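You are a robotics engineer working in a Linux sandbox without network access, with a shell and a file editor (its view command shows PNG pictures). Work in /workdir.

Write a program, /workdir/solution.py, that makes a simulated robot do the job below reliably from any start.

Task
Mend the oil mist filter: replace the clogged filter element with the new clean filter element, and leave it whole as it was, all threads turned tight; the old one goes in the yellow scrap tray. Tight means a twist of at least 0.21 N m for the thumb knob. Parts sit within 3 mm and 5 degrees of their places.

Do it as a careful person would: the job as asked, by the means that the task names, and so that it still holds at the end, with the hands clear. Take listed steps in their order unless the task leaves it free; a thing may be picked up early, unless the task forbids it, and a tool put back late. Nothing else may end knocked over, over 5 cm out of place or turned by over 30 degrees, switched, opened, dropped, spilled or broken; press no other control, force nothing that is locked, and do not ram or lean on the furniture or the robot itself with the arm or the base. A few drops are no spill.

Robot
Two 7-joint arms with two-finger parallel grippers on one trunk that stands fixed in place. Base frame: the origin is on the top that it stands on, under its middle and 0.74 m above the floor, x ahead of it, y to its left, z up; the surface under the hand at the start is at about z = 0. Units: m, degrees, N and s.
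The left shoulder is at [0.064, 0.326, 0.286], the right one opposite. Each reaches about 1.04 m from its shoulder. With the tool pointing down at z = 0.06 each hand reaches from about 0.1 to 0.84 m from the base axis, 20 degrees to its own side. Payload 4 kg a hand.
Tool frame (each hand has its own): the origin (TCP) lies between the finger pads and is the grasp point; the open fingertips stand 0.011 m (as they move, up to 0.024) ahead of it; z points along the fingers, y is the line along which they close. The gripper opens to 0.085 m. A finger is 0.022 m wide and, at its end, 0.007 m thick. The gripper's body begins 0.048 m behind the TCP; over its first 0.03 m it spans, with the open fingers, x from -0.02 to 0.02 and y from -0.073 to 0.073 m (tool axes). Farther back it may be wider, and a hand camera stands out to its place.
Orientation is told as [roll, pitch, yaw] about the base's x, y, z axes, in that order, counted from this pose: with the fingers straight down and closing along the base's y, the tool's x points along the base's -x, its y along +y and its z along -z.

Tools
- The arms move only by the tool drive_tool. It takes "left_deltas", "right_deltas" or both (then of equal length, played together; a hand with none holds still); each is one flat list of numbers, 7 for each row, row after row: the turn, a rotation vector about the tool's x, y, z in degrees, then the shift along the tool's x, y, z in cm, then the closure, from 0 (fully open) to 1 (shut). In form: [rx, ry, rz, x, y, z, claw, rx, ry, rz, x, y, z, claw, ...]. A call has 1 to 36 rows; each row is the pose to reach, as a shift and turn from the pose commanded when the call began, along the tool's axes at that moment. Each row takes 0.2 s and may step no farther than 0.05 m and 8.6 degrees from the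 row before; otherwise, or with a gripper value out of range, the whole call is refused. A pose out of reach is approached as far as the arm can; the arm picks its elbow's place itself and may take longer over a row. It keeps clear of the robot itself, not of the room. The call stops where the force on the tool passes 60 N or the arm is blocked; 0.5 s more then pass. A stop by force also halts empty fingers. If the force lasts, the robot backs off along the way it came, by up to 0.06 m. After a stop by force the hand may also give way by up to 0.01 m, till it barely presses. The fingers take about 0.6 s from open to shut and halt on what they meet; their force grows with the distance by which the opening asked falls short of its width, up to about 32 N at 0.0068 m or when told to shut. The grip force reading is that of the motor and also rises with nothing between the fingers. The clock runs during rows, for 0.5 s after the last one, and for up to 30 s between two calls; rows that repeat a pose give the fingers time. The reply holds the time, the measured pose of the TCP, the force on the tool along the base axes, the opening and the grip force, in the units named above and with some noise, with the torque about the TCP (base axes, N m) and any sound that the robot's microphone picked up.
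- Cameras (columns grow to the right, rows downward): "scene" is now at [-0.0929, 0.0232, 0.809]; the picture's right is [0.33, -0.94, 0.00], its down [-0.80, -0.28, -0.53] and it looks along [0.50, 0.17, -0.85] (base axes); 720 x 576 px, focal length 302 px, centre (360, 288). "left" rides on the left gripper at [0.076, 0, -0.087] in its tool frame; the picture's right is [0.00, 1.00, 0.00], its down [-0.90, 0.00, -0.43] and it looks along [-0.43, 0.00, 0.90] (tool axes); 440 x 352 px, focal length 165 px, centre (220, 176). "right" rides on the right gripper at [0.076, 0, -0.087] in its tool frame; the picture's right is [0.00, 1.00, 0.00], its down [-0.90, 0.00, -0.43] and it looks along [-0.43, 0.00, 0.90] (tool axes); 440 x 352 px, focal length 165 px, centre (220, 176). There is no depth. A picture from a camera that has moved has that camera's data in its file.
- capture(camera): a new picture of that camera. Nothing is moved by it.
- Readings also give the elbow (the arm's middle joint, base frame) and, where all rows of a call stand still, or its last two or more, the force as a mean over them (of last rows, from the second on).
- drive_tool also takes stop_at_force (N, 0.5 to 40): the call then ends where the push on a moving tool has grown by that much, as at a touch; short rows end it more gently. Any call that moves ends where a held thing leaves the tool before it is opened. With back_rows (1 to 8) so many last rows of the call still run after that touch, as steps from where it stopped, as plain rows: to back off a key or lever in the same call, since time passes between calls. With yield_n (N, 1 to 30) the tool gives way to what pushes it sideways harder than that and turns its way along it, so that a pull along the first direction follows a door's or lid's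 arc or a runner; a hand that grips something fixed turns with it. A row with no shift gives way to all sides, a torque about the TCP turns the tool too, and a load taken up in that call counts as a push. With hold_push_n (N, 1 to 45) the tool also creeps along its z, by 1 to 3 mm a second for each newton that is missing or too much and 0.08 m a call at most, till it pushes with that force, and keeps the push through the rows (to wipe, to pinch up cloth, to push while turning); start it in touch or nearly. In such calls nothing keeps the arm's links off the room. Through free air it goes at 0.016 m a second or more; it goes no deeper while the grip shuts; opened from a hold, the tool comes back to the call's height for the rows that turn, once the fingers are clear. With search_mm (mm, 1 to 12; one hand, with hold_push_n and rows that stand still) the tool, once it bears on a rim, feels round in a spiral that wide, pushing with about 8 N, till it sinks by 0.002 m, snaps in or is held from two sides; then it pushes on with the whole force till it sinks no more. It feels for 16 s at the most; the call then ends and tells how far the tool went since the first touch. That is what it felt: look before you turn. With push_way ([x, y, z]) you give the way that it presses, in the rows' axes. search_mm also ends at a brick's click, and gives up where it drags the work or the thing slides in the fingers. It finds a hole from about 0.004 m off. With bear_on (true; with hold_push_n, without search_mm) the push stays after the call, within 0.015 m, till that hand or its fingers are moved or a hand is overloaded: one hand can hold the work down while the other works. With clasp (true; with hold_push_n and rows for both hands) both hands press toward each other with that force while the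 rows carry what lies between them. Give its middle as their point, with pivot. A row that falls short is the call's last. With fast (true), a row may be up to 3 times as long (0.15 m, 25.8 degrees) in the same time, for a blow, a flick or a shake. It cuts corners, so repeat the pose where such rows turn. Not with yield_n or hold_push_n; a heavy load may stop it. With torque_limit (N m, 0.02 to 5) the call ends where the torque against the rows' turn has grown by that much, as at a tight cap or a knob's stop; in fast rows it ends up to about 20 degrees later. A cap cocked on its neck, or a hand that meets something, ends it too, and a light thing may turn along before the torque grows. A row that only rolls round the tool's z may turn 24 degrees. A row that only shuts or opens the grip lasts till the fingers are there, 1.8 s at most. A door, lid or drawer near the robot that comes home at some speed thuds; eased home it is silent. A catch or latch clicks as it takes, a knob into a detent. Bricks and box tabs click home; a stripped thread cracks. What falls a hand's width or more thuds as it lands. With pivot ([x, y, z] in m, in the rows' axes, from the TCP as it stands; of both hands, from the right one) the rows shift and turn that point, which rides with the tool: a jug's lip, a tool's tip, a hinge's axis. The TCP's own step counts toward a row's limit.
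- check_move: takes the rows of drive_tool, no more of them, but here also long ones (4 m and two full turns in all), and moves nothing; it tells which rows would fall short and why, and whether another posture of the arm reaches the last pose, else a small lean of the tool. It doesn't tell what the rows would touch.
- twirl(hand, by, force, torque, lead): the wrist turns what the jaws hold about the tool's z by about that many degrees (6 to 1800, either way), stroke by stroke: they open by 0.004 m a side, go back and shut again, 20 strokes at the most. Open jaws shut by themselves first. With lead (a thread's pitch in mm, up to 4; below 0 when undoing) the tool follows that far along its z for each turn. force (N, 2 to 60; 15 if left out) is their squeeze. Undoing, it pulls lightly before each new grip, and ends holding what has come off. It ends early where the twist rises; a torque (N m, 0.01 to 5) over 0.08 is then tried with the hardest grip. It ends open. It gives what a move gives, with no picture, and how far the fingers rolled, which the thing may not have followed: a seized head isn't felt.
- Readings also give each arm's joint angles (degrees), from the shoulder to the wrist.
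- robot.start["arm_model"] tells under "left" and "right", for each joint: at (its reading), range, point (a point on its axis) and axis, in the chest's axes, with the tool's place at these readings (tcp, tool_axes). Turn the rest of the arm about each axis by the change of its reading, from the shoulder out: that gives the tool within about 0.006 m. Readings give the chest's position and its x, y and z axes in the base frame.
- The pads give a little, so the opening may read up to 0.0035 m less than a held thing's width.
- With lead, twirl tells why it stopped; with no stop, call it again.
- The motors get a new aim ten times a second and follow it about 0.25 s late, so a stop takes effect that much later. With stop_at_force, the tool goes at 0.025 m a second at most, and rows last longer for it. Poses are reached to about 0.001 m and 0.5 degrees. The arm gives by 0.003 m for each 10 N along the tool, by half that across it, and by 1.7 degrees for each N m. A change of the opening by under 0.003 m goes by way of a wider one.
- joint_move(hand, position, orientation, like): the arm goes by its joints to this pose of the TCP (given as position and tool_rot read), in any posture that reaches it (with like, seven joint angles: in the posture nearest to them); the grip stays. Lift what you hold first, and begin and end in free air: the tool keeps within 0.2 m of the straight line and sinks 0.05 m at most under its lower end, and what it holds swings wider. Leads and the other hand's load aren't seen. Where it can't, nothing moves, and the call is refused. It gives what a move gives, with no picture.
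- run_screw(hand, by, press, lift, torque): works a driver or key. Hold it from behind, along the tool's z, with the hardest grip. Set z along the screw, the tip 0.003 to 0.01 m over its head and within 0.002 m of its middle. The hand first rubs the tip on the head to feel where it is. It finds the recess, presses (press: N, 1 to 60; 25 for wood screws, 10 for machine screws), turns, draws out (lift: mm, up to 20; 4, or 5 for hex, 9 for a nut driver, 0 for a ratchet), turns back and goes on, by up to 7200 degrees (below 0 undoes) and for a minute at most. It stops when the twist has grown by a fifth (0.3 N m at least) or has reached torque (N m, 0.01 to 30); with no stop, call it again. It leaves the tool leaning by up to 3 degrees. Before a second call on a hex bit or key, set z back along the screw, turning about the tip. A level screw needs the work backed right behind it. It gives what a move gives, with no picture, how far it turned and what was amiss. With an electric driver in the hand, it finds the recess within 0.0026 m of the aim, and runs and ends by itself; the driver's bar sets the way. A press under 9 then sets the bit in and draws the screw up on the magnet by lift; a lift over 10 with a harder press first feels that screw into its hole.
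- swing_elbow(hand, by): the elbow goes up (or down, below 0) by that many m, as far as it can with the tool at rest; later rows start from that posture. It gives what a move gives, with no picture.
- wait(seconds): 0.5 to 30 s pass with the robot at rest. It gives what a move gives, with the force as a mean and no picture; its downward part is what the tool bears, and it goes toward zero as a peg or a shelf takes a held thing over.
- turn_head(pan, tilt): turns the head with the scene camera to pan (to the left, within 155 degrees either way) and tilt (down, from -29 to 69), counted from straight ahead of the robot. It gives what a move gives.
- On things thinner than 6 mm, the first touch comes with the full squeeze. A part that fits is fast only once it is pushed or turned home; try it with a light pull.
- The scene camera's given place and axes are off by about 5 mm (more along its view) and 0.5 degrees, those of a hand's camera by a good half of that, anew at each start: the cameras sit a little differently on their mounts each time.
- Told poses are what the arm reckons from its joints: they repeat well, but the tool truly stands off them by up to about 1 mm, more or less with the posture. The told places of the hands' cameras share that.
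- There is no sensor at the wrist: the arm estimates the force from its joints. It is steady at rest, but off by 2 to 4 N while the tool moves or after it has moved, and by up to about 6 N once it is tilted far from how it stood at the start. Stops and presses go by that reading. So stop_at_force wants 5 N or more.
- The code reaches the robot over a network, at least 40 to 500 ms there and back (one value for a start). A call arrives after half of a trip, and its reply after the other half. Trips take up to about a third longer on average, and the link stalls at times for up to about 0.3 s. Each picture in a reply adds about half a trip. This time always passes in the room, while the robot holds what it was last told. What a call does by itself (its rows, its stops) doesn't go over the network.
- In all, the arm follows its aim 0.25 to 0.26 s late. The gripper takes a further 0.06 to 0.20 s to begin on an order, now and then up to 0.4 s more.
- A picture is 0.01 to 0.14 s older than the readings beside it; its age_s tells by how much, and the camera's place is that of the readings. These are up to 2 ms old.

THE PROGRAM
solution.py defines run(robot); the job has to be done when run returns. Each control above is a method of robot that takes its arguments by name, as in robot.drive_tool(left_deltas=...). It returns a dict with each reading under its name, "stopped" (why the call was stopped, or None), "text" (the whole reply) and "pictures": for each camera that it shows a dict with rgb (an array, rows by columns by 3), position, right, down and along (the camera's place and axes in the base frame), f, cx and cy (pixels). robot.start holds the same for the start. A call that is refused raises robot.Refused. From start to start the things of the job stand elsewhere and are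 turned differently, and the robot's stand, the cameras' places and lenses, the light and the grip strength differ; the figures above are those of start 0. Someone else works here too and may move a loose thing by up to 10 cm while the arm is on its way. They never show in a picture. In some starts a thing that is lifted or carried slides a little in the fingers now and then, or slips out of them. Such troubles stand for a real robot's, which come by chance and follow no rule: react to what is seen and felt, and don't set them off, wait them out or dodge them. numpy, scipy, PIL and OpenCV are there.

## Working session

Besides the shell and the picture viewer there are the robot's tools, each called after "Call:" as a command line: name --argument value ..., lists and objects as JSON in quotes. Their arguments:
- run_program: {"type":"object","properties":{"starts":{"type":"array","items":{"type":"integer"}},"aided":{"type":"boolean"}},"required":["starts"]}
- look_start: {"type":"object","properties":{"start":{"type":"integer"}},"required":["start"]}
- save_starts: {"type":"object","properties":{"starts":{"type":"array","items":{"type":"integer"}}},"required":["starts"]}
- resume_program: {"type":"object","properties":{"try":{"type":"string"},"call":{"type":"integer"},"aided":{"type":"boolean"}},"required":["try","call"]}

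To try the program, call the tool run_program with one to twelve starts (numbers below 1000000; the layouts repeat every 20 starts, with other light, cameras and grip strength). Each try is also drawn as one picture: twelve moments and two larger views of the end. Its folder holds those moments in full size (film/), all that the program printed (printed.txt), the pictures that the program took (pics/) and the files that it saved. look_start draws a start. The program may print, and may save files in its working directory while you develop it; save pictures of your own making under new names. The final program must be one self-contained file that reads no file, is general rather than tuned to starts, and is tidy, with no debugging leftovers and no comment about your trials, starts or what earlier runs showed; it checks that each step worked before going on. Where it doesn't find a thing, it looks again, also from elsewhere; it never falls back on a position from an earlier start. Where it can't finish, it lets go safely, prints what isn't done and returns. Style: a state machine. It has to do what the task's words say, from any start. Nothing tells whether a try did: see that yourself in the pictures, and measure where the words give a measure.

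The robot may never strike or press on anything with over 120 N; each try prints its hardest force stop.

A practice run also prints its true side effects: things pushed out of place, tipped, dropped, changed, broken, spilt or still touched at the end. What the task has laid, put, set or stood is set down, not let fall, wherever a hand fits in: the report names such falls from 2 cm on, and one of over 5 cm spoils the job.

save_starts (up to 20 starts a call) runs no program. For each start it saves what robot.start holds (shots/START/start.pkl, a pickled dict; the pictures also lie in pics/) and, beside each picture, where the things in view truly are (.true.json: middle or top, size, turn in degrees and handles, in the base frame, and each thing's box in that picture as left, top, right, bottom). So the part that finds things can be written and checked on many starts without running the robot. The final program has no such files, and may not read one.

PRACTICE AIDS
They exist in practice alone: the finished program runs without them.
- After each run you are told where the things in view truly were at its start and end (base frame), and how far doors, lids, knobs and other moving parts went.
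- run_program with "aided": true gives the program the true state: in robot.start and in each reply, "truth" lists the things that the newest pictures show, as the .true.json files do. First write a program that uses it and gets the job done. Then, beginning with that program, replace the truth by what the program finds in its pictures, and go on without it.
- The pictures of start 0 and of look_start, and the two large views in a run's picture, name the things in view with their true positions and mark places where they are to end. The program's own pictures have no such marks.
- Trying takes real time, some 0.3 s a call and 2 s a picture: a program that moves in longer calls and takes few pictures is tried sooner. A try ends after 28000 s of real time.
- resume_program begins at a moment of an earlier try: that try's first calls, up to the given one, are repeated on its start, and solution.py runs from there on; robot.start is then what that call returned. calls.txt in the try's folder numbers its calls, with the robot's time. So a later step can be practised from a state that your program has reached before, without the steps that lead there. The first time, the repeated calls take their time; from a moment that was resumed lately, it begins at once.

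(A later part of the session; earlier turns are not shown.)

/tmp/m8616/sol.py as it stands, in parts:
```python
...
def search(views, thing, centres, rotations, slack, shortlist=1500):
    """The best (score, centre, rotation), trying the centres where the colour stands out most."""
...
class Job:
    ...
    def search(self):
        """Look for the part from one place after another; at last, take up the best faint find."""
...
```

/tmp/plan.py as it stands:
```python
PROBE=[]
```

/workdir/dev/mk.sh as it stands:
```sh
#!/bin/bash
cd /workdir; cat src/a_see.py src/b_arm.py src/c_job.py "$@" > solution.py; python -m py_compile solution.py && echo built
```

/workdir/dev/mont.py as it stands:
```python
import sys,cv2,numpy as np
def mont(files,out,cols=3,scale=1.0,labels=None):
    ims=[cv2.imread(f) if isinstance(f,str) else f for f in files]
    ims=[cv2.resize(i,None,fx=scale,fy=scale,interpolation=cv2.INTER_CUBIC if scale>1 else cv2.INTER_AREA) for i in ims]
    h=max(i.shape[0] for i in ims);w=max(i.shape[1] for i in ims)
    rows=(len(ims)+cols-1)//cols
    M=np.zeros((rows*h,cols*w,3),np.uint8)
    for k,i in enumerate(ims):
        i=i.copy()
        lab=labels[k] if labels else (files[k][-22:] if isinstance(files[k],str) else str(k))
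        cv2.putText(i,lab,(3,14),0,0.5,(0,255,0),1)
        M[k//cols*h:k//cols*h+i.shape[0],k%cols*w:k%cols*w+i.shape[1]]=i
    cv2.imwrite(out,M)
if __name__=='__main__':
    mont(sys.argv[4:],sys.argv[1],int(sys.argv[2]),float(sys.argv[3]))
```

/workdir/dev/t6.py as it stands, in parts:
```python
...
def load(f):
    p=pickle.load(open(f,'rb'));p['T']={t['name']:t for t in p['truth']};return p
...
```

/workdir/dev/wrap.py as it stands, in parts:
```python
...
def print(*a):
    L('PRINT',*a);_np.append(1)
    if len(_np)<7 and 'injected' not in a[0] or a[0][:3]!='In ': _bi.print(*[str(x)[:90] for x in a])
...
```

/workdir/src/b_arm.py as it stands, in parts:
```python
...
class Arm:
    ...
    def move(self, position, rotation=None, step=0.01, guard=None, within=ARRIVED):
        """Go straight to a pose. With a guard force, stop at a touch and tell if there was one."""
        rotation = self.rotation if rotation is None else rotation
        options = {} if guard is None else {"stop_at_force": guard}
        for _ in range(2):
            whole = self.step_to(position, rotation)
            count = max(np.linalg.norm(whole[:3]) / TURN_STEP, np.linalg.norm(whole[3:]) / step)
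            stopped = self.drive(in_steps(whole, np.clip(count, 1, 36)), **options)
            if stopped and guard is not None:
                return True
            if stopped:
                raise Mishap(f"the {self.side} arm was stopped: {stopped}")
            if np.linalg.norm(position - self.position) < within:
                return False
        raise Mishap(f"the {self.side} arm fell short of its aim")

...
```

```bash
cd /workdir; for r in 026_start130 026_start124; do n=$(grep -n "== MOUNT thumb" runs/$r/log.txt | head -1 | cut -d: -f1); sed -n "$n,\$p" runs/$r/log.txt | sed -E 's/\["(right|left) joints allow[^"]*"\]?//; s/; the commanded pose.*//; s/-?0\.0, /0, /g; s/  +/ /g; s/, /,/g; s/stop_at_force/saf/; s/ \((right|left) hand\)//' | cut -c1-190 > /tmp/x; head -19 /tmp/x; echo ...; grep -c torque_limit /tmp/x; grep torque_limit /tmp/x | tail -2; grep twirl runs/$r/log.txt; done
```

```text
== MOUNT thumb knob ROD [0.2424 0.0713 0.0095] [0. 0. 1.] stand [0.2273 0.2301 0. ] hold [-0.0004 -0. 0.0156] rt 692
326 R drive ([-0.29,-0.12,-7.76,13.85,-7.89,0.15,1.0],6) -> t 576 [0.2271,0.2302,0.1944] [-0.1,-0.2,-106.5] F [0.4,0.8,0.2] Tz 0.09 w 0.032 j3 14 
327 capture right true [0.228,0.23,0.179] [0.169,0.189] tilt 2 yaw 23.0 stand [0.227,0.23] -47.0
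328 R drive ([-0.1,0.2,0.14,0.05,0.02,0.6,1.0],1) -> t 578 [0.2281,0.2311,0.1883] [0.4,0.2,-107.0] F [2.2,1.3,-0.3] Tz 0.1 w 0.032 j3 14 
329 R drive ([0.4,-0.2,-0.36,-0.01,-0.02,3.22,1.0],11) saf=5.0 -> t 581 [0.2271,0.2308,0.1676] [-0.5,-0.2,-106.5] F [0.2,0.5,-0.8] Tz -0.06 w 0.0317 j3 13 stopped in row 9: the force on the 
== TIGHTEN thumb knob ROD [0.2269 0.2297 0.1788] [0.0027 0.0029 1. ] stand [0.2273 0.2301 0. ] hold [-0.0004 0. 0.0156] rt 702
330 R drive ([0,0,125.0,0,0,0.15,1.0],11) -> t 583 [0.2269,0.2304,0.1674] [0.1,0,128.5] F [-1.4,-1.9,1.3] Tz 0.23 w 0.0317 j3 41 
331 R drive ([0,0,0,0,0,-0.5,1.0],2) -> t 584 [0.2282,0.2307,0.1738] [0,0,128.6] F [2.3,1.2,-0.1] Tz 0.1 w 0.0317 j3 41 
== MOUNT thumb knob ROD [0.2269 0.2297 0.1788] [0.0027 0.0029 1. ] stand [0.2273 0.2301 0. ] hold [-0.0004 0. 0.0156] rt 712
332 R drive ([0,0,0,0,0,-2.13,1.0],1) -> t 585 [0.2279,0.2307,0.1942] [0.1,0,128.6] F [1.9,1.5,-0.5] Tz 0.0 w 0.0317 j3 43 
333 R swing by=0.3 -> t 586 [0.2279,0.231,0.1946] [0,0,128.7] F [1.3,0.3,-0.3] Tz 0.0 w 0.0317 j3 29 ['right hand out of reach,approached as far as the arm can: row 1']
334 R drive ([-0.03,-0.02,-83.08,0.03,0.08,-0.02,1.0],12) -> t 589 [0.2274,0.2306,0.1951] [0,-0.1,-148.7] F [1.7,1.0,0.9] Tz 0.02 w 0.0317 j3 9 
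335 R drive ([-0.04,0.1,-42.06,-0.04,0.03,0,1.0],6) -> t 591 [0.227,0.2289,0.1945] [-0.1,0.2,-106.3] F [1.6,1.4,-0.3] Tz 0.05 w 0.0317 j3 -2 
336 capture right true [0.228,0.229,0.18] [0.17,0.189] tilt 0 yaw 21.0 stand [0.227,0.23] -47.0
337 R drive ([-0.1,-0.2,0.34,0.17,-0.01,0.6,1.0],1) -> t 592 [0.2269,0.2314,0.1888] [0.1,-0.2,-106.9] F [1.7,0.1,0.1] Tz 0.01 w 0.0317 j3 -2 
338 R drive ([0.1,0.2,-0.26,0.01,-0.01,3.27,1.0],11) saf=5.0 -> t 594 [0.2269,0.231,0.1674] [0,-0.2,-106.6] F [1.9,-0.3,0.1] Tz -0.01 w 0.0317 j3 -2 stopped in row 9: the force on the tool c
339 R drive ([0,0,0,0,0,0,1.0],2) hold_push_n=8 search_mm=3 -> t 607 [0.2268,0.2307,0.1671] [-0.2,0.8,-105.5] F [1.1,0.4,0.5] Tz -0.17 w 0.0317 j3 -3 stopped in row 2: it sank and bears agai
340 R drive ([-0.21,-0.8,1.14,-0.02,0,1.1,1.0],4) saf=5.0 -> t 608 [0.2268,0.2308,0.1671] [-0.1,0.7,-105.9] F [1.7,-0.3,0.4] Tz -0.19 w 0.0317 j3 -3 stopped in row 3: the force on the tool c
== TIGHTEN thumb knob ROD [0.2269 0.2285 0.1789] [ 0.0007 -0.0038 1. ] stand [0.2273 0.2301 0. ] hold [-0.0004 0. 0.0156] rt 755
...
10
380 R drive ([0,0,175.0,0,0,0.05,1.0],15) torque_limit=0.3 -> t 703 [0.2264,0.2305,0.1631] [-0.2,-0.3,127.9] F [1.0,0.2,1.0] Tz 0.06 w 0.0313 j3 -57 
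384 R drive ([0,0,175.0,0,0,0.05,1.0],15) torque_limit=0.3 -> t 712 [0.2261,0.2312,0.1625] [0,-0.4,128.1] F [-1.1,2.1,1.1] Tz -0.01 w 0.0317 j3 -60 
388    R twirl by=720 force=20 torque=0.45 lead=1.0 -> t 752 [0.2267, 0.2306, 0.1614] [0.0, -0.1, 137.9] F [2.5, 0.7, 1.1] Tz -0.05 w 0.0475 j3 11 the twist at the wrist rose to the torque asked for ['fingers rolled: 344.0', 'strokes: 4']
== MOUNT thumb knob ROD [0.2618 0.2701 0.0095] [0. 0. 1.] stand [0.3055 0.1161 0. ] hold [-0.0009 0. 0.0153] rt 783
325 R drive ([0.08,-0.21,10.52,-13.24,9.03,0,1.0],6) -> t 683 [0.305,0.1158,0.1954] [-0.1,0.4,-119.0] F [-0.2,0.8,-1.2] Tz -0.2 w 0.0292 j3 -7 
326 capture right true [0.305,0.116,0.182] [0.172,0.192] tilt 0 yaw -141.0 stand [0.306,0.116] -87.0
327 R drive ([-0.1,-0.4,-0.18,0.14,0.03,0.6,1.0],1) -> t 685 [0.3059,0.1171,0.1888] [0.3,-0.1,-118.9] F [0.2,0.1,1.8] Tz 0.04 w 0.0292 j3 -7 
328 R drive ([0.3,0.1,-0.08,0.01,-0.02,3.3,1.0],12) saf=5.0 -> t 688 [0.3061,0.118,0.1678] [0.3,-0.2,-118.9] F [-0.2,-0.4,1.0] Tz -0.02 w 0.0292 j3 -7 stopped in row 10: the force on the too
== TIGHTEN thumb knob ROD [0.3046 0.1151 0.1801] [-0.0019 -0.007 1. ] stand [0.3055 0.1161 0. ] hold [-0.0009 0. 0.0153] rt 791
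329 R drive ([0,0,125.0,0,0,0.15,1.0],11) -> t 691 [0.3059,0.1169,0.1666] [0.1,0.3,116.2] F [0.3,-3.0,0.2] Tz 0.0 w 0.0292 j3 24 
330 R drive ([0,0,0,0,0,-0.5,1.0],2) -> t 692 [0.3064,0.1179,0.1714] [0,0.1,116.4] F [0,-0.9,-1.4] Tz -0.07 w 0.0292 j3 24 
== MOUNT thumb knob ROD [0.3046 0.1151 0.1801] [-0.0019 -0.007 1. ] stand [0.3055 0.1161 0. ] hold [-0.0009 0. 0.0153] rt 800
331 R drive ([0,0,0,0,0,-2.34,1.0],1) -> t 693 [0.3058,0.1172,0.195] [0,0.1,116.4] F [-0.5,-0.1,-3.0] Tz -0.06 w 0.0292 j3 24 
332 R drive ([0.05,-0.05,-83.19,0.06,0.05,0.01,1.0],12) -> t 697 [0.3055,0.117,0.1946] [0.3,0,-160.5] F [-0.1,-0.6,-1.2] Tz 0.07 w 0.0292 j3 5 
333 R drive ([0.29,0.11,-41.68,-0.03,0.08,-0.02,1.0],6) -> t 699 [0.3061,0.1161,0.1948] [-0.1,0,-119.1] F [-0.1,-0.3,-0.6] Tz 0.0 w 0.0292 j3 -6 
334 capture right true [0.306,0.116,0.182] [0.172,0.191] tilt 0 yaw -142.0 stand [0.306,0.116] -87.0
335 R drive ([-0.1,0,-0.28,0.06,-0.05,0.6,1.0],1) -> t 700 [0.3052,0.1161,0.1885] [-0.1,-0.1,-118.7] F [-0.1,-0.7,0.6] Tz 0.0 w 0.0292 j3 -6 
336 R drive ([-0.1,0.1,0.12,0.01,0.01,3.27,1.0],11) saf=5.0 -> t 703 [0.3057,0.1165,0.1655] [0,0,-118.7] F [0.4,0.2,1.5] Tz 0.12 w 0.0292 j3 -6 stopped in row 10: the force on the tool chang
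337 R drive ([0,0,0,0,0,0,1.0],2) hold_push_n=8 search_mm=3 -> t 721 [0.3056,0.1164,0.1654] [0,0.5,-118.6] F [0.7,-5.8,11.6] Tz -0.12 w 0.0292 j3 -7 ,'the right tool went since the first tou
338 R drive ([0,-0.5,0.22,-0.01,0,0.96,1.0],4) saf=5.0 -> t 722 [0.3056,0.1164,0.1655] [0,0.3,-118.5] F [2.7,-0.8,0.2] Tz -0.03 w 0.0292 j3 -7 stopped in row 3: the force on the tool changed
== TIGHTEN thumb knob ROD [0.3056 0.1153 0.1795] [ 0.0015 -0.0008 1. ] stand [0.3055 0.1161 0. ] hold [-0.0009 0. 0.0153] rt 860
339 R drive ([0,0,125.0,0,0,0.15,1.0],11) -> t 725 [0.3056,0.1165,0.1651] [0.1,0.2,116.7] F [4.9,-0.5,1.7] Tz 0.02 w 0.0296 j3 24 
...
7
366 R drive ([0,0,250,0,0,0.07,1.0],21) torque_limit=0.3 -> t 809 [0.306,0.1156,0.1623] [0,0.2,115.8] F [2.5,1.3,0.0] Tz -0.04 w 0.0296 j3 -35 
370 R drive ([0,0,250,0,0,0.07,1.0],21) torque_limit=0.3 -> t 822 [0.3067,0.1143,0.162] [0,0.2,115.5] F [5.0,-2.1,-0.9] Tz -0.03 w 0.0316 j3 -37 
374    R twirl by=720 force=20 torque=0.45 lead=1.0 -> t 863 [0.3057, 0.1164, 0.1617] [0.0, -0.1, 115.2] F [-0.9, -0.1, -1.1] Tz -0.05 w 0.0472 j3 21 the twist at the wrist rose to the torque asked for ['fingers rolled: 323.0', 'strokes: 4']
```

```bash
cd /workdir; cat > dev/t29.py <<'E'
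import glob,re,numpy as np
o=[]
for d in sorted(glob.glob('runs/0*')):
    try: L=open(d+'/log.txt').read().split('\n')
    except: continue
    if int(d[5:8])<13 or 17<=int(d[5:8])<=23: continue
    tot=0;st=None;stop=''
    for l in L:
        if l.startswith('=='):
            st=l.split()[1]
            if st=='TIGHTEN': tot=None;stop=''
            continue
        if st!='TIGHTEN': continue
        if 'drive' in l and (tot is None or 'torque_limit' in l):
            tot=(tot or 0)+float(re.search(r'drive \(\[([^\]]*)\]',l).group(1).split(',')[2]);stop+='!'*('stopped' in l)
        if 'twirl' in l:
            r=float(re.search(r'rolled: ([-\d.]*)',l).group(1));tot+=r;o.append(f"{d[14:]}:{tot-2160:.0f}{stop}{'' if 'rose to' in l else '?'}")
print(' '.join(o))
E
python dev/t29.py; python - <<'E'
import sys;sys.path.insert(0,'/workdir/dev')
import pickle
f=open('/workdir/runs/026_start130/rec.pkl','rb');pickle.load(f)
while 1:
    n,k,r=pickle.load(f)
    if n=='twirl': print({a:b for a,b in r.items() if not a.startswith(('left','right','chest')) and a not in('text','truth')});break
E
```

```text
20:44 21:21 22:-315!? 22:56! 24:19 26:40 27:34 34:18 35:55 38:26 40:11 43:-565!? 43:155!? 43:247! 48:28 50:-34 51:44 52:69 53:11 56:28 57:54 58:26 106:40 49:44 58:39 65:38 72:28 81:27 82:34 86:40 89:65 92:34 93:26 94:-1 96:34 97:28 98:40 99:29 112:46 113:-565!? 113:155!? 113:206! 114:27 115:29 116:32 117:28 118:40 119:44 121:173! 122:59 94:17 95:15 120:44 123:34 124:38 125:27 126:-65!? 126:43! 127:47 128:20 129:38 130:59 131:31 132:69 133:38
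{'stopped': 'the twist at the wrist rose to the torque asked for', 'time': 751.6, 'head pan, tilt': [10.1, 64.1], 'fingers rolled': 344.0, 'strokes': 4, 'pictures': {}}
```

```bash
cd /workdir; for d in runs/01[789]_* runs/02[0-3]_*; do echo $d; cut -c1-260 $d/printed.txt | head -6; done; grep -h twirl runs/00*/log.txt runs/01[012]*/log.txt 2>/dev/null | grep -oE "^[0-9]+|torque=[0-9.]+|rolled: [0-9.]+" | paste -sd' ' | cut -c1-1500
```

```text
runs/017_start106
start [0.3392 0.2548 0.1617] [ -0.2  -0.3 117.6] [ 0.5  0.6 -0.6] [-0.08 -0.09 -0.06] 0.0475
the twist at the wrist rose to the torque asked for 325.0 4
centred [0.3392 0.2552 0.1621] [-1.000e-01  3.000e-01 -1.154e+02] [ 0.6 -0.5 -1.8] [ 0.03 -0.1  -0.06] 0.0505
grip [0.3391 0.2541 0.1625] [   0.     0.3 -115.3] [ 0.1 -0.4 -1.1] [-0.11 -0.16  0.01] 0.0308
undo [0.3391 0.2541 0.1624] [   0.     0.3 -114.8] [-1.1 -0.1 -0.5] [-0.02 -0.18 -0.1 ] 0.0308
undo [0.3391 0.2541 0.1623] [   0.     0.3 -113.6] [-0.7 -1.2  0.4] [ 0.17 -0.1  -0.05] 0.0305
runs/018_start106
free -116.3 0.1
free -117.3 0.04
free -118.3 -0.02
grip -118.0 0.05
tighten -119.1 0.07
tighten -120.0 0.18
runs/019_start106
{'name': 'thumb knob', 'centre': [0.34, 0.254, 0.146], 'size': [0.032, 0.032, 0.019], 'yaw': -176.0, 'tilt': 0, 'foot_top_z': [0.137, 0.156]}
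free 3 lag -0.2 Tz 0.05 w 0.0505 knob -176.0 stand -98.0
free 6 lag -0.1 Tz 0.08 w 0.0505 knob -176.0 stand -98.0
free 9 lag 0.1 Tz 0.01 w 0.0505 knob -176.0 stand -98.0
grip 9 lag 0.2 Tz 0.15 w 0.0316 knob -176.0 stand -98.0
tighten 12 lag 0.6 Tz 0.51 w 0.0316 knob -178.0 stand -98.0
runs/020_start106
{'name': 'thumb knob', 'centre': [0.34, 0.254, 0.146], 'size': [0.032, 0.032, 0.019], 'yaw': -176.0, 'tilt': 0, 'foot_top_z': [0.137, 0.156]}
grip -2 lag 0.0 Tz 0.14 w 0.0305 knob -176.0 stand -98.0
force 34.9
tighten 2 lag 0.8 Tz 0.38 w 0.0305 knob -179.0 stand -98.0
tighten 6 lag 0.9 Tz 0.6 w 0.0305 knob 177.0 stand -98.0
tighten 10 lag 1.1 Tz 0.57 w 0.0305 knob 174.0 stand -98.0
runs/021_start106
[0.3421, 0.2531, 0.1624] [-0.1, 0.2, -115.7] [59.6, 54.4, -12.5, 47.7, 10.2, 78.5, -4.7] None
runs/022_start106
down [0.3418 0.2513 0.1677] -115.9 [-1.6 -4.4  1.8] 0.2 0.0297 knob [0.343, 0.251, 0.152] -137.0 0 stand [0.343, 0.251] -95.0
roll [0.342  0.2511 0.1677] -141.0 [-1.5 -1.1  0.6] 0.2 0.0297 knob [0.343, 0.251, 0.152] -162.0 0 stand [0.343, 0.251] -95.0
roll [0.3421 0.251  0.1676] -165.6 [ 0.2 -5.4  1.1] 0.16 0.0297 knob [0.343, 0.251, 0.152] 173.0 0 stand [0.343, 0.251] -95.0
roll [0.3421 0.2508 0.1675] 169.0 [-1.  -6.4  2.1] 0.19 0.0297 knob [0.343, 0.251, 0.152] 147.0 0 stand [0.343, 0.251] -95.0
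roll [0.342  0.2507 0.1671] 144.1 [-0.2 -6.6  1.5] -0.07 0.0297 knob [0.343, 0.251, 0.152] 123.0 0 stand [0.343, 0.251] -95.0
roll [0.3419 0.2507 0.167 ] 119.4 [-3.7 -6.9  1.2] 0.07 0.0297 knob [0.343, 0.251, 0.152] 98.0 0 stand [0.343, 0.251] -95.0
runs/023_start106
start [0.3425 0.2529 0.1652] [ 0.2  0.4 -2.3] 0.0435 [  53.  -44. -105.]  knob 97.0 stand [0.343, 0.251] -95.0
stroke [0.3411 0.2523 0.1648] [-3.1 -5.1  0.3] 0.0316 [  54.  -44. -105.]  knob -153.0 stand [0.343, 0.251] -95.0
stroke [0.3408 0.2528 0.1641] [-4.5 -2.1 -0.8] 0.0297 [  55.  -46. -104.]  knob -40.0 stand [0.343, 0.251] -95.0
stroke [0.341  0.2523 0.1635] [-3.  -4.5  1.9] 0.0316 [  52.  -43. -105.]  knob 70.0 stand [0.343, 0.251] -95.0
stroke [0.3401 0.2536 0.163 ] [-4.5 -1.6  1.2] 0.0297 [  52.  -43. -105.]  knob -175.0 stand [0.342, 0.251] -96.0
stroke [0.3403 0.2531 0.1618] [-2.2 -3.  -0.5] 0.0316 [  52.  -43. -105.]  knob -65.0 stand [0.342, 0.251] -96.0
rolled: 299.0 rolled: 310.0 rolled: 334.0 rolled: 299.0 rolled: 312.0 389 torque=0.35 rolled: 316.0 320 torque=0.35 rolled: 403.0 353 torque=0.35 rolled: 306.0 377 torque=0.35 rolled: 329.0 377 torque=0.35 rolled: 305.0 324 torque=0.35 rolled: 720.0 325 torque=0.35 rolled: 720.0 326 torque=0.35 rolled: 153.0 333 torque=0.35 rolled: 313.0 340 torque=0.35 rolled: 325.0 431 torque=0.35 rolled: 329.0 349 torque=0.4 rolled: 328.0 344 torque=0.4 rolled: 329.0 323 torque=0.4 rolled: 296.0 395 torque=0.4 rolled: 362.0 356 torque=0.4 rolled: 314.0 346 torque=0.4 rolled: 306.0 362 torque=0.4 rolled: 312.0 380 torque=0.4 rolled: 331.0 437 torque=0.4 rolled: 313.0
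```

```bash
cd /workdir; dev/mk.sh; cp solution.py old/sol027.py; wc solution.py; awk 'length>100' solution.py; grep -nE "open\(|truth|pickle|import |print\(" solution.py; python - <<'E'
import ast,re
s=open('/workdir/solution.py').read();t=ast.parse(s)
names=set()
for n in ast.walk(t):
    if isinstance(n,(ast.FunctionDef,ast.ClassDef)): names.add(n.name)
    if isinstance(n,ast.Name) and n.id.isupper(): names.add(n.id)
    if isinstance(n,ast.Attribute) and isinstance(n.ctx,ast.Store): names.add(n.attr)
print([n for n in names if len(re.findall(rf'\b{n}\b',s,re.I))<2])
E
```

```text
built
 1687  8751 79555 solution.py
7:from collections import Counter
8:from enum import Enum, auto
10:import cv2
11:import numpy as np
12:from scipy.optimize import least_squares
13:from scipy.spatial import ConvexHull, cKDTree
14:from scipy.spatial.transform import Rotation
997:                print(f"In {name}: {mishap}")
1001:                print(f"In {name}: {reason}")
1374:                    print(f"While letting go: {trouble}")
1376:        print(f"Not done: {'; '.join(left) or 'move the hands clear'}.")
1381:        print("The filter is whole and tight, with the clean element; the old one is in the tray.")
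[]
```

Call:
run_program --starts '[134,135,136,137,138,139,140,141,142,143,144,145]'

```text
start 134: the program ran to its end; ended at 1076 s after 480 calls; force stops 0; side effects: none; picture: runs/027_start134/film.png
truly, at the start (base frame, m): filter stand middle [0.221, 0.312, 0.073], turned -153.0 degrees; clean filter element middle [0.243, 0.559, 0.043], turned 55.0 degrees; filter housing middle [0.221, 0.312, 0.078], turned -153.0 degrees; charcoal disc middle [0.221, 0.312, 0.124], turned -153.0 degrees; vent hood middle [0.221, 0.312, 0.131], turned -153.0 degrees; thumb knob middle [0.221, 0.312, 0.146], turned -153.0 degrees; scrap tray top [0.272, -0.025, 0.004], turned -80.0 degrees; filter leaflet middle [0.499, 0.257, 0.133], turned -81.0 degrees; spares board middle [0.275, 0.535, 0.008], turned -85.0 degrees; yellow scrap tray middle [0.272, -0.025, 0.015], turned -80.0 degrees
truly, at the end (base frame, m): filter stand middle [0.222, 0.312, 0.073], turned -153.0 degrees; filter housing middle [0.222, 0.312, 0.078], turned -125.0 degrees; vent hood middle [0.221, 0.312, 0.131], turned -158.0 degrees; thumb knob middle [0.222, 0.312, 0.146], turned -96.0 degrees; clogged filter element middle [0.266, -0.026, 0.032], turned -172.0 degrees; scrap tray top [0.272, -0.025, 0.004], turned -80.0 degrees; spares board middle [0.275, 0.535, 0.008], turned -85.0 degrees; yellow scrap tray middle [0.272, -0.025, 0.015], turned -80.0 degrees
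In set_down: a part left the fingers
In lift: a part left the fingers
The filter is whole and tight, with the clean element; the old one is in the tray.

start 135: the program ran to its end; ended at 737 s after 333 calls; force stops 0; side effects: none; picture: runs/027_start135/film.png
truly, at the start (base frame, m): filter stand middle [0.333, 0.059, 0.073], turned -6.0 degrees; clean filter element middle [0.239, 0.196, 0.028], turned 157.0 degrees; filter housing middle [0.333, 0.059, 0.078], turned -6.0 degrees; vent hood middle [0.333, 0.059, 0.131], turned -6.0 degrees; thumb knob middle [0.333, 0.059, 0.146], turned -6.0 degrees; scrap tray top [0.368, -0.19, 0.004], turned -101.0 degrees; filter leaflet middle [0.597, 0.115, 0.133], turned -91.0 degrees; yellow scrap tray middle [0.368, -0.19, 0.015], turned -101.0 degrees; spares board middle [0.318, 0.381, 0.008], turned -128.0 degrees
truly, at the end (base frame, m): filter stand middle [0.333, 0.059, 0.073], turned -6.0 degrees; filter housing middle [0.332, 0.06, 0.078], turned -6.0 degrees; charcoal disc middle [0.332, 0.06, 0.124], turned -6.0 degrees; vent hood middle [0.333, 0.06, 0.131], turned -6.0 degrees; thumb knob middle [0.333, 0.059, 0.146], turned -79.0 degrees; clogged filter element middle [0.365, -0.186, 0.032], turned -42.0 degrees; scrap tray top [0.368, -0.19, 0.004], turned -101.0 degrees; yellow scrap tray middle [0.368, -0.19, 0.015], turned -101.0 degrees; spares board middle [0.318, 0.381, 0.008], turned -128.0 degrees
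The filter is whole and tight, with the clean element; the old one is in the tray.

start 136: the program ran to its end; ended at 803 s after 369 calls; force stops 0; side effects: none; picture: runs/027_start136/film.png
truly, at the start (base frame, m): filter stand middle [0.244, 0.15, 0.073], turned -144.0 degrees; clean filter element middle [0.389, 0.388, 0.028], turned 95.0 degrees; filter housing middle [0.244, 0.15, 0.078], turned -144.0 degrees; vent hood middle [0.244, 0.15, 0.131], turned -144.0 degrees; thumb knob middle [0.244, 0.15, 0.146], turned -144.0 degrees; scrap tray top [0.348, -0.09, 0.004], turned -114.0 degrees; yellow scrap tray middle [0.348, -0.09, 0.015], turned -114.0 degrees; filter leaflet middle [0.617, 0.189, 0.133], turned -88.0 degrees; spares board middle [0.331, 0.512, 0.008], turned -84.0 degrees
truly, at the end (base frame, m): filter stand middle [0.244, 0.15, 0.073], turned -144.0 degrees; clean filter element middle [0.244, 0.15, 0.074], turned 66.0 degrees; filter housing middle [0.244, 0.149, 0.078], turned -144.0 degrees; vent hood middle [0.244, 0.149, 0.131], turned -145.0 degrees; thumb knob middle [0.244, 0.15, 0.146], turned 147.0 degrees; clogged filter element middle [0.349, -0.083, 0.032], turned -173.0 degrees; scrap tray top [0.348, -0.09, 0.004], turned -114.0 degrees; spares board middle [0.331, 0.512, 0.008], turned -84.0 degrees; yellow scrap tray middle [0.348, -0.09, 0.015], turned -114.0 degrees
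The filter is whole and tight, with the clean element; the old one is in the tray.

start 137: the program ran to its end; ended at 832 s after 396 calls; force stops 0; side effects: none; picture: runs/027_start137/film.png
truly, at the start (base frame, m): filter stand middle [0.227, 0.169, 0.073], turned -109.0 degrees; clean filter element middle [0.231, 0.392, 0.028], turned 3.0 degrees; filter housing middle [0.227, 0.169, 0.078], turned -109.0 degrees; vent hood middle [0.227, 0.169, 0.131], turned -109.0 degrees; thumb knob middle [0.227, 0.169, 0.146], turned -109.0 degrees; scrap tray top [0.254, -0.082, 0.004], turned -90.0 degrees; yellow scrap tray middle [0.254, -0.082, 0.015], turned -90.0 degrees; filter leaflet middle [0.558, 0.235, 0.133], turned -93.0 degrees; spares board middle [0.27, 0.507, 0.008], turned -96.0 degrees
truly, at the end (base frame, m): filter stand middle [0.227, 0.17, 0.073], turned -109.0 degrees; clean filter element middle [0.226, 0.17, 0.074], turned -3.0 degrees; filter housing middle [0.227, 0.17, 0.078], turned -109.0 degrees; charcoal disc middle [0.227, 0.17, 0.124], turned -115.0 degrees; vent hood middle [0.227, 0.17, 0.131], turned -79.0 degrees; thumb knob middle [0.227, 0.17, 0.146], turned -165.0 degrees; clogged filter element middle [0.254, -0.081, 0.032], turned -135.0 degrees; scrap tray top [0.254, -0.082, 0.004], turned -90.0 degrees; spares board middle [0.27, 0.507, 0.008], turned -96.0 degrees; yellow scrap tray middle [0.254, -0.082, 0.015], turned -90.0 degrees
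In lift: a part left the fingers
The filter is whole and tight, with the clean element; the old one is in the tray.

start 138: the program ran to its end; ended at 710 s after 361 calls; force stops 0; side effects: none; picture: runs/027_start138/film.png
truly, at the start (base frame, m): filter stand middle [0.36, 0.225, 0.073], turned -52.0 degrees; clean filter element middle [0.388, 0.391, 0.043], turned -115.0 degrees; filter housing middle [0.36, 0.225, 0.078], turned -52.0 degrees; charcoal disc middle [0.36, 0.225, 0.124], turned -52.0 degrees; vent hood middle [0.36, 0.225, 0.131], turned -52.0 degrees; thumb knob middle [0.36, 0.225, 0.146], turned -52.0 degrees; scrap tray top [0.309, -0.087, 0.004], turned -101.0 degrees; yellow scrap tray middle [0.309, -0.087, 0.015], turned -101.0 degrees; spares board middle [0.365, 0.429, 0.008], turned -71.0 degrees; filter leaflet middle [0.589, 0.178, 0.133], turned -93.0 degrees
truly, at the end (base frame, m): filter stand middle [0.36, 0.225, 0.073], turned -52.0 degrees; clean filter element middle [0.36, 0.225, 0.074], turned -176.0 degrees; filter housing middle [0.36, 0.225, 0.078], turned -51.0 degrees; charcoal disc middle [0.36, 0.225, 0.124], turned -51.0 degrees; vent hood middle [0.361, 0.224, 0.131], turned -52.0 degrees; thumb knob middle [0.36, 0.225, 0.146], turned -131.0 degrees; clogged filter element middle [0.298, -0.094, 0.032], turned -68.0 degrees; scrap tray top [0.309, -0.087, 0.004], turned -101.0 degrees; yellow scrap tray middle [0.309, -0.087, 0.015], turned -101.0 degrees; spares board middle [0.365, 0.429, 0.008], turned -71.0 degrees
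The filter is whole and tight, with the clean element; the old one is in the tray.

start 139: the program ran to its end; ended at 806 s after 369 calls; force stops 0; side effects: none; picture: runs/027_start139/film.png
truly, at the start (base frame, m): filter stand middle [0.246, 0.081, 0.073], turned -91.0 degrees; clean filter element middle [0.278, 0.375, 0.043], turned 128.0 degrees; filter housing middle [0.246, 0.081, 0.078], turned -91.0 degrees; vent hood middle [0.246, 0.081, 0.131], turned -91.0 degrees; thumb knob middle [0.246, 0.081, 0.146], turned -91.0 degrees; scrap tray top [0.292, -0.176, 0.004], turned -86.0 degrees; filter leaflet middle [0.532, 0.139, 0.133], turned -85.0 degrees; yellow scrap tray middle [0.292, -0.176, 0.015], turned -86.0 degrees; spares board middle [0.25, 0.406, 0.008], turned -90.0 degrees
truly, at the end (base frame, m): filter stand middle [0.246, 0.081, 0.073], turned -91.0 degrees; clean filter element middle [0.247, 0.081, 0.074], turned 113.0 degrees; filter housing middle [0.247, 0.08, 0.078], turned -91.0 degrees; charcoal disc middle [0.247, 0.08, 0.124], turned -33.0 degrees; vent hood middle [0.247, 0.081, 0.131], turned -71.0 degrees; thumb knob middle [0.246, 0.081, 0.146], turned 176.0 degrees; clogged filter element middle [0.292, -0.176, 0.032], turned -123.0 degrees; scrap tray top [0.292, -0.176, 0.004], turned -86.0 degrees; yellow scrap tray middle [0.292, -0.176, 0.015], turned -86.0 degrees; spares board middle [0.25, 0.406, 0.008], turned -90.0 degrees; filter leaflet middle [0.532, 0.139, 0.133], turned -85.0 degrees
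In grasp: the vent hood is not in the fingers
The filter is whole and tight, with the clean element; the old one is in the tray.

start 140: the program ran to its end; ended at 778 s after 354 calls; force stops 0; side effects: none; picture: runs/027_start140/film.png
truly, at the start (base frame, m): filter stand middle [0.258, 0.086, 0.073], turned -46.0 degrees; clean filter element middle [0.408, 0.378, 0.028], turned -168.0 degrees; filter housing middle [0.258, 0.086, 0.078], turned -46.0 degrees; charcoal disc middle [0.258, 0.086, 0.124], turned -46.0 degrees; vent hood middle [0.258, 0.086, 0.131], turned -46.0 degrees; thumb knob middle [0.258, 0.086, 0.146], turned -46.0 degrees; scrap tray top [0.361, -0.146, 0.004], turned -103.0 degrees; yellow scrap tray middle [0.361, -0.146, 0.015], turned -103.0 degrees; filter leaflet middle [0.594, 0.138, 0.133], turned -96.0 degrees
truly, at the end (base frame, m): filter stand middle [0.258, 0.086, 0.073], turned -46.0 degrees; clean filter element middle [0.258, 0.086, 0.074], turned -167.0 degrees; filter housing middle [0.257, 0.086, 0.078], turned -47.0 degrees; charcoal disc middle [0.258, 0.086, 0.124], turned -46.0 degrees; vent hood middle [0.258, 0.086, 0.131], turned -46.0 degrees; thumb knob middle [0.258, 0.086, 0.146], turned -132.0 degrees; clogged filter element middle [0.358, -0.147, 0.032], turned -79.0 degrees; scrap tray top [0.361, -0.146, 0.004], turned -103.0 degrees; yellow scrap tray middle [0.361, -0.146, 0.015], turned -103.0 degrees; spares board middle [0.309, 0.406, 0.008], turned -56.0 degrees
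The filter is whole and tight, with the clean element; the old one is in the tray.

start 141: the program ran to its end; ended at 1004 s after 511 calls; force stops 0; side effects: none; picture: runs/027_start141/film.png
truly, at the start (base frame, m): filter stand middle [0.246, 0.137, 0.073], turned -144.0 degrees; clean filter element middle [0.376, 0.346, 0.02], turned -107.0 degrees; filter housing middle [0.246, 0.137, 0.078], turned -144.0 degrees; vent hood middle [0.246, 0.137, 0.131], turned -144.0 degrees; thumb knob middle [0.246, 0.137, 0.146], turned -144.0 degrees; scrap tray top [0.322, -0.096, 0.004], turned -117.0 degrees; yellow scrap tray middle [0.322, -0.096, 0.015], turned -117.0 degrees; filter leaflet middle [0.569, 0.182, 0.133], turned -92.0 degrees; spares board middle [0.277, 0.402, 0.008], turned -102.0 degrees
truly, at the end (base frame, m): filter stand middle [0.246, 0.137, 0.073], turned -144.0 degrees; clean filter element middle [0.247, 0.138, 0.074], turned -27.0 degrees; filter housing middle [0.246, 0.138, 0.078], turned -145.0 degrees; charcoal disc middle [0.246, 0.138, 0.124], turned -144.0 degrees; vent hood middle [0.246, 0.138, 0.131], turned -146.0 degrees; thumb knob middle [0.246, 0.137, 0.146], turned 115.0 degrees; clogged filter element middle [0.324, -0.098, 0.032], turned -172.0 degrees; scrap tray top [0.322, -0.096, 0.004], turned -116.0 degrees; yellow scrap tray middle [0.322, -0.096, 0.015], turned -116.0 degrees; spares board middle [0.277, 0.402, 0.008], turned -102.0 degrees
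In grasp: the clean filter element is not in the fingers
In grasp: the clean filter element is not in the fingers
In grasp: the clean filter element is not in the fingers
In set_down: a part left the fingers
The filter is whole and tight, with the clean element; the old one is in the tray.

start 142: the program ran to its end; ended at 735 s after 380 calls; force stops 0; side effects: none; picture: runs/027_start142/film.png
truly, at the start (base frame, m): filter stand middle [0.194, 0.116, 0.073], turned -62.0 degrees; clean filter element middle [0.299, 0.448, 0.043], turned -43.0 degrees; filter housing middle [0.194, 0.116, 0.078], turned -62.0 degrees; vent hood middle [0.194, 0.116, 0.131], turned -62.0 degrees; thumb knob middle [0.194, 0.116, 0.146], turned -62.0 degrees; scrap tray top [0.342, -0.137, 0.004], turned -101.0 degrees; filter leaflet middle [0.582, 0.078, 0.133], turned -90.0 degrees; yellow scrap tray middle [0.342, -0.137, 0.015], turned -101.0 degrees; spares board middle [0.339, 0.399, 0.008], turned -102.0 degrees
truly, at the end (base frame, m): filter stand middle [0.194, 0.116, 0.073], turned -62.0 degrees; clean filter element middle [0.195, 0.116, 0.074], turned -99.0 degrees; filter housing middle [0.194, 0.116, 0.078], turned -62.0 degrees; vent hood middle [0.195, 0.116, 0.131], turned -62.0 degrees; thumb knob middle [0.194, 0.116, 0.146], turned -172.0 degrees; clogged filter element middle [0.337, -0.136, 0.032], turned -100.0 degrees; scrap tray top [0.342, -0.137, 0.004], turned -101.0 degrees; yellow scrap tray middle [0.342, -0.137, 0.015], turned -101.0 degrees; spares board middle [0.339, 0.399, 0.008], turned -102.0 degrees; filter leaflet middle [0.582, 0.078, 0.133], turned -90.0 degrees
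In grasp: the thumb knob is not in the fingers
The filter is whole and tight, with the clean element; the old one is in the tray.

start 143: the program ran to its end; ended at 728 s after 327 calls; force stops 0; side effects: none; picture: runs/027_start143/film.png
truly, at the start (base frame, m): filter stand middle [0.239, 0.078, 0.073], turned -30.0 degrees; clean filter element middle [0.256, 0.322, 0.028], turned 55.0 degrees; filter housing middle [0.239, 0.078, 0.078], turned -30.0 degrees; vent hood middle [0.239, 0.078, 0.131], turned -30.0 degrees; thumb knob middle [0.239, 0.078, 0.146], turned -30.0 degrees; scrap tray top [0.205, -0.149, 0.004], turned -100.0 degrees; filter leaflet middle [0.503, 0.195, 0.133], turned -83.0 degrees; yellow scrap tray middle [0.205, -0.149, 0.015], turned -100.0 degrees; spares board middle [0.231, 0.453, 0.008], turned -74.0 degrees
truly, at the end (base frame, m): filter stand middle [0.239, 0.078, 0.073], turned -30.0 degrees; clean filter element middle [0.24, 0.079, 0.074], turned 49.0 degrees; filter housing middle [0.24, 0.078, 0.078], turned -31.0 degrees; charcoal disc middle [0.239, 0.078, 0.124], turned -30.0 degrees; vent hood middle [0.24, 0.078, 0.131], turned -31.0 degrees; thumb knob middle [0.239, 0.078, 0.146], turned -102.0 degrees; clogged filter element middle [0.207, -0.132, 0.032], turned -43.0 degrees; scrap tray top [0.205, -0.149, 0.004], turned -100.0 degrees; spares board middle [0.231, 0.453, 0.008], turned -74.0 degrees; yellow scrap tray middle [0.205, -0.149, 0.015], turned -100.0 degrees
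The filter is whole and tight, with the clean element; the old one is in the tray.

start 144: the program ran to its end; ended at 746 s after 360 calls; force stops 0; side effects: none; picture: runs/027_start144/film.png
truly, at the start (base frame, m): filter stand middle [0.306, 0.116, 0.073], turned -87.0 degrees; clean filter element middle [0.214, 0.401, 0.028], turned -70.0 degrees; filter housing middle [0.306, 0.116, 0.078], turned -87.0 degrees; vent hood middle [0.306, 0.116, 0.131], turned -87.0 degrees; thumb knob middle [0.306, 0.116, 0.146], turned -87.0 degrees; scrap tray top [0.361, -0.086, 0.004], turned -114.0 degrees; yellow scrap tray middle [0.361, -0.086, 0.015], turned -114.0 degrees; filter leaflet middle [0.599, 0.212, 0.133], turned -93.0 degrees; spares board middle [0.302, 0.478, 0.008], turned -94.0 degrees
truly, at the end (base frame, m): filter stand middle [0.306, 0.116, 0.073], turned -87.0 degrees; clean filter element middle [0.306, 0.116, 0.074], turned -104.0 degrees; filter housing middle [0.306, 0.116, 0.078], turned -87.0 degrees; charcoal disc middle [0.306, 0.116, 0.124], turned -87.0 degrees; vent hood middle [0.307, 0.116, 0.131], turned -87.0 degrees; thumb knob middle [0.306, 0.116, 0.146], turned 177.0 degrees; clogged filter element middle [0.362, -0.085, 0.032], turned -109.0 degrees; scrap tray top [0.361, -0.086, 0.004], turned -114.0 degrees; spares board middle [0.302, 0.478, 0.008], turned -94.0 degrees; yellow scrap tray middle [0.361, -0.086, 0.015], turned -114.0 degrees
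The filter is whole and tight, with the clean element; the old one is in the tray.

start 145: the program ran to its end; ended at 742 s after 351 calls; force stops 0; side effects: none; picture: runs/027_start145/film.png
truly, at the start (base frame, m): filter stand middle [0.219, 0.067, 0.073], turned -64.0 degrees; clean filter element middle [0.325, 0.221, 0.028], turned -88.0 degrees; filter housing middle [0.219, 0.067, 0.078], turned -64.0 degrees; vent hood middle [0.219, 0.067, 0.131], turned -64.0 degrees; thumb knob middle [0.219, 0.067, 0.146], turned -64.0 degrees; scrap tray top [0.294, -0.164, 0.004], turned -104.0 degrees; filter leaflet middle [0.536, 0.126, 0.133], turned -86.0 degrees; yellow scrap tray middle [0.294, -0.164, 0.015], turned -104.0 degrees; spares board middle [0.305, 0.364, 0.008], turned -70.0 degrees
truly, at the end (base frame, m): filter stand middle [0.219, 0.068, 0.073], turned -64.0 degrees; clean filter element middle [0.22, 0.068, 0.074], turned -85.0 degrees; filter housing middle [0.219, 0.068, 0.078], turned -64.0 degrees; charcoal disc middle [0.219, 0.068, 0.124], turned -45.0 degrees; vent hood middle [0.219, 0.067, 0.131], turned -65.0 degrees; thumb knob middle [0.219, 0.068, 0.146], turned -148.0 degrees; clogged filter element middle [0.293, -0.164, 0.032], turned -97.0 degrees; scrap tray top [0.294, -0.164, 0.004], turned -104.0 degrees; yellow scrap tray middle [0.294, -0.164, 0.015], turned -104.0 degrees; spares board middle [0.305, 0.364, 0.008], turned -70.0 degrees; filter leaflet middle [0.536, 0.126, 0.133], turned -86.0 degrees
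In set_down: a part left the fingers
The filter is whole and tight, with the clean element; the old one is in the tray.
```

```bash
cd /workdir; sed -n 24,120p runs/027_start141/calls.txt | cut -c1-130 | head -60; ls runs/027_start141/pics | head -60 | paste -sd' '
```

```text
24 52.4 s turn_head
25 52.5 s capture
26 56.3 s drive_tool
27 57.7 s drive_tool
28 57.8 s capture
29 60.5 s drive_tool
30 60.6 s capture
31 62.5 s drive_tool
32 62.6 s capture
33 65.5 s drive_tool
34 65.6 s capture
35 70.2 s drive_tool
36 70.3 s capture
37 71.8 s drive_tool
38 74.6 s drive_tool
39 76.4 s drive_tool
40 78.5 s wait
41 80.9 s drive_tool
42 86.8 s drive_tool
43 87.7 s drive_tool
44 89.9 s drive_tool
45 90.0 s capture
46 92.7 s drive_tool
47 92.8 s capture
48 94.5 s drive_tool
49 94.7 s capture
50 97.7 s drive_tool
51 97.8 s capture
52 102.5 s drive_tool
53 102.6 s capture
54 104.0 s drive_tool
55 107.0 s drive_tool
56 108.7 s drive_tool
57 110.8 s wait
58 112.9 s drive_tool
59 118.9 s drive_tool
60 119.7 s drive_tool
61 122.8 s drive_tool
62 123.9 s turn_head
63 124.0 s capture
64 127.2 s drive_tool
65 128.2 s drive_tool
66 128.3 s capture
67 131.1 s drive_tool
68 131.2 s capture
69 133.6 s drive_tool
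70 133.8 s capture
71 138.9 s drive_tool
72 140.1 s turn_head
73 140.2 s capture
74 144.2 s drive_tool
75 145.2 s drive_tool
76 145.3 s capture
77 148.0 s drive_tool
78 148.1 s capture
79 150.6 s drive_tool
80 150.7 s capture
81 155.8 s drive_tool
82 156.9 s turn_head
83 157.0 s capture
000_left.json 000_left.png 000_right.json 000_right.png 000_scene.json 000_scene.png 008_scene.json 008_scene.png 012_right.json 012_right.png 015_right.json 015_right.png 018_right.json 018_right.png 020_right.json 020_right.png 030_scene.json 030_scene.png 032_scene.json 032_scene.png 036_left.json 036_left.png 038_left.json 038_left.png 040_left.json 040_left.png 043_left.json 043_left.png 045_left.json 045_left.png 057_left.json 057_left.png 060_left.json 060_left.png 062_left.json 062_left.png 064_left.json 064_left.png 067_left.json 067_left.png 080_scene.json 080_scene.png 083_left.json 083_left.png 086_left.json 086_left.png 088_left.json 088_left.png 092_scene.json 092_scene.png 095_left.json 095_left.png 098_left.json 098_left.png 100_left.json 100_left.png 104_scene.json 104_scene.png 107_left.json 107_left.png
```

```bash
cd /workdir; echo "PROBE=[14]" > /tmp/plan.py; dev/mk.sh dev/wrap.py dev/faults.py /tmp/plan.py; cat > /tmp/p.py <<'E'
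import sys,glob,cv2;sys.path.insert(0,'/workdir/dev')
from mont import mont
fs=[f for f in sorted(glob.glob('runs/027_start141/pics/*.png')) if 'scene' not in f and 30<int(f.split('/')[-1][:3])<200][:30]
mont([cv2.resize(cv2.imread(f),(300,240),interpolation=cv2.INTER_AREA) for f in fs],'v/a.png',6,labels=[f.split('/')[-1] for f in fs])
E
python /tmp/p.py
```

```text
built
```

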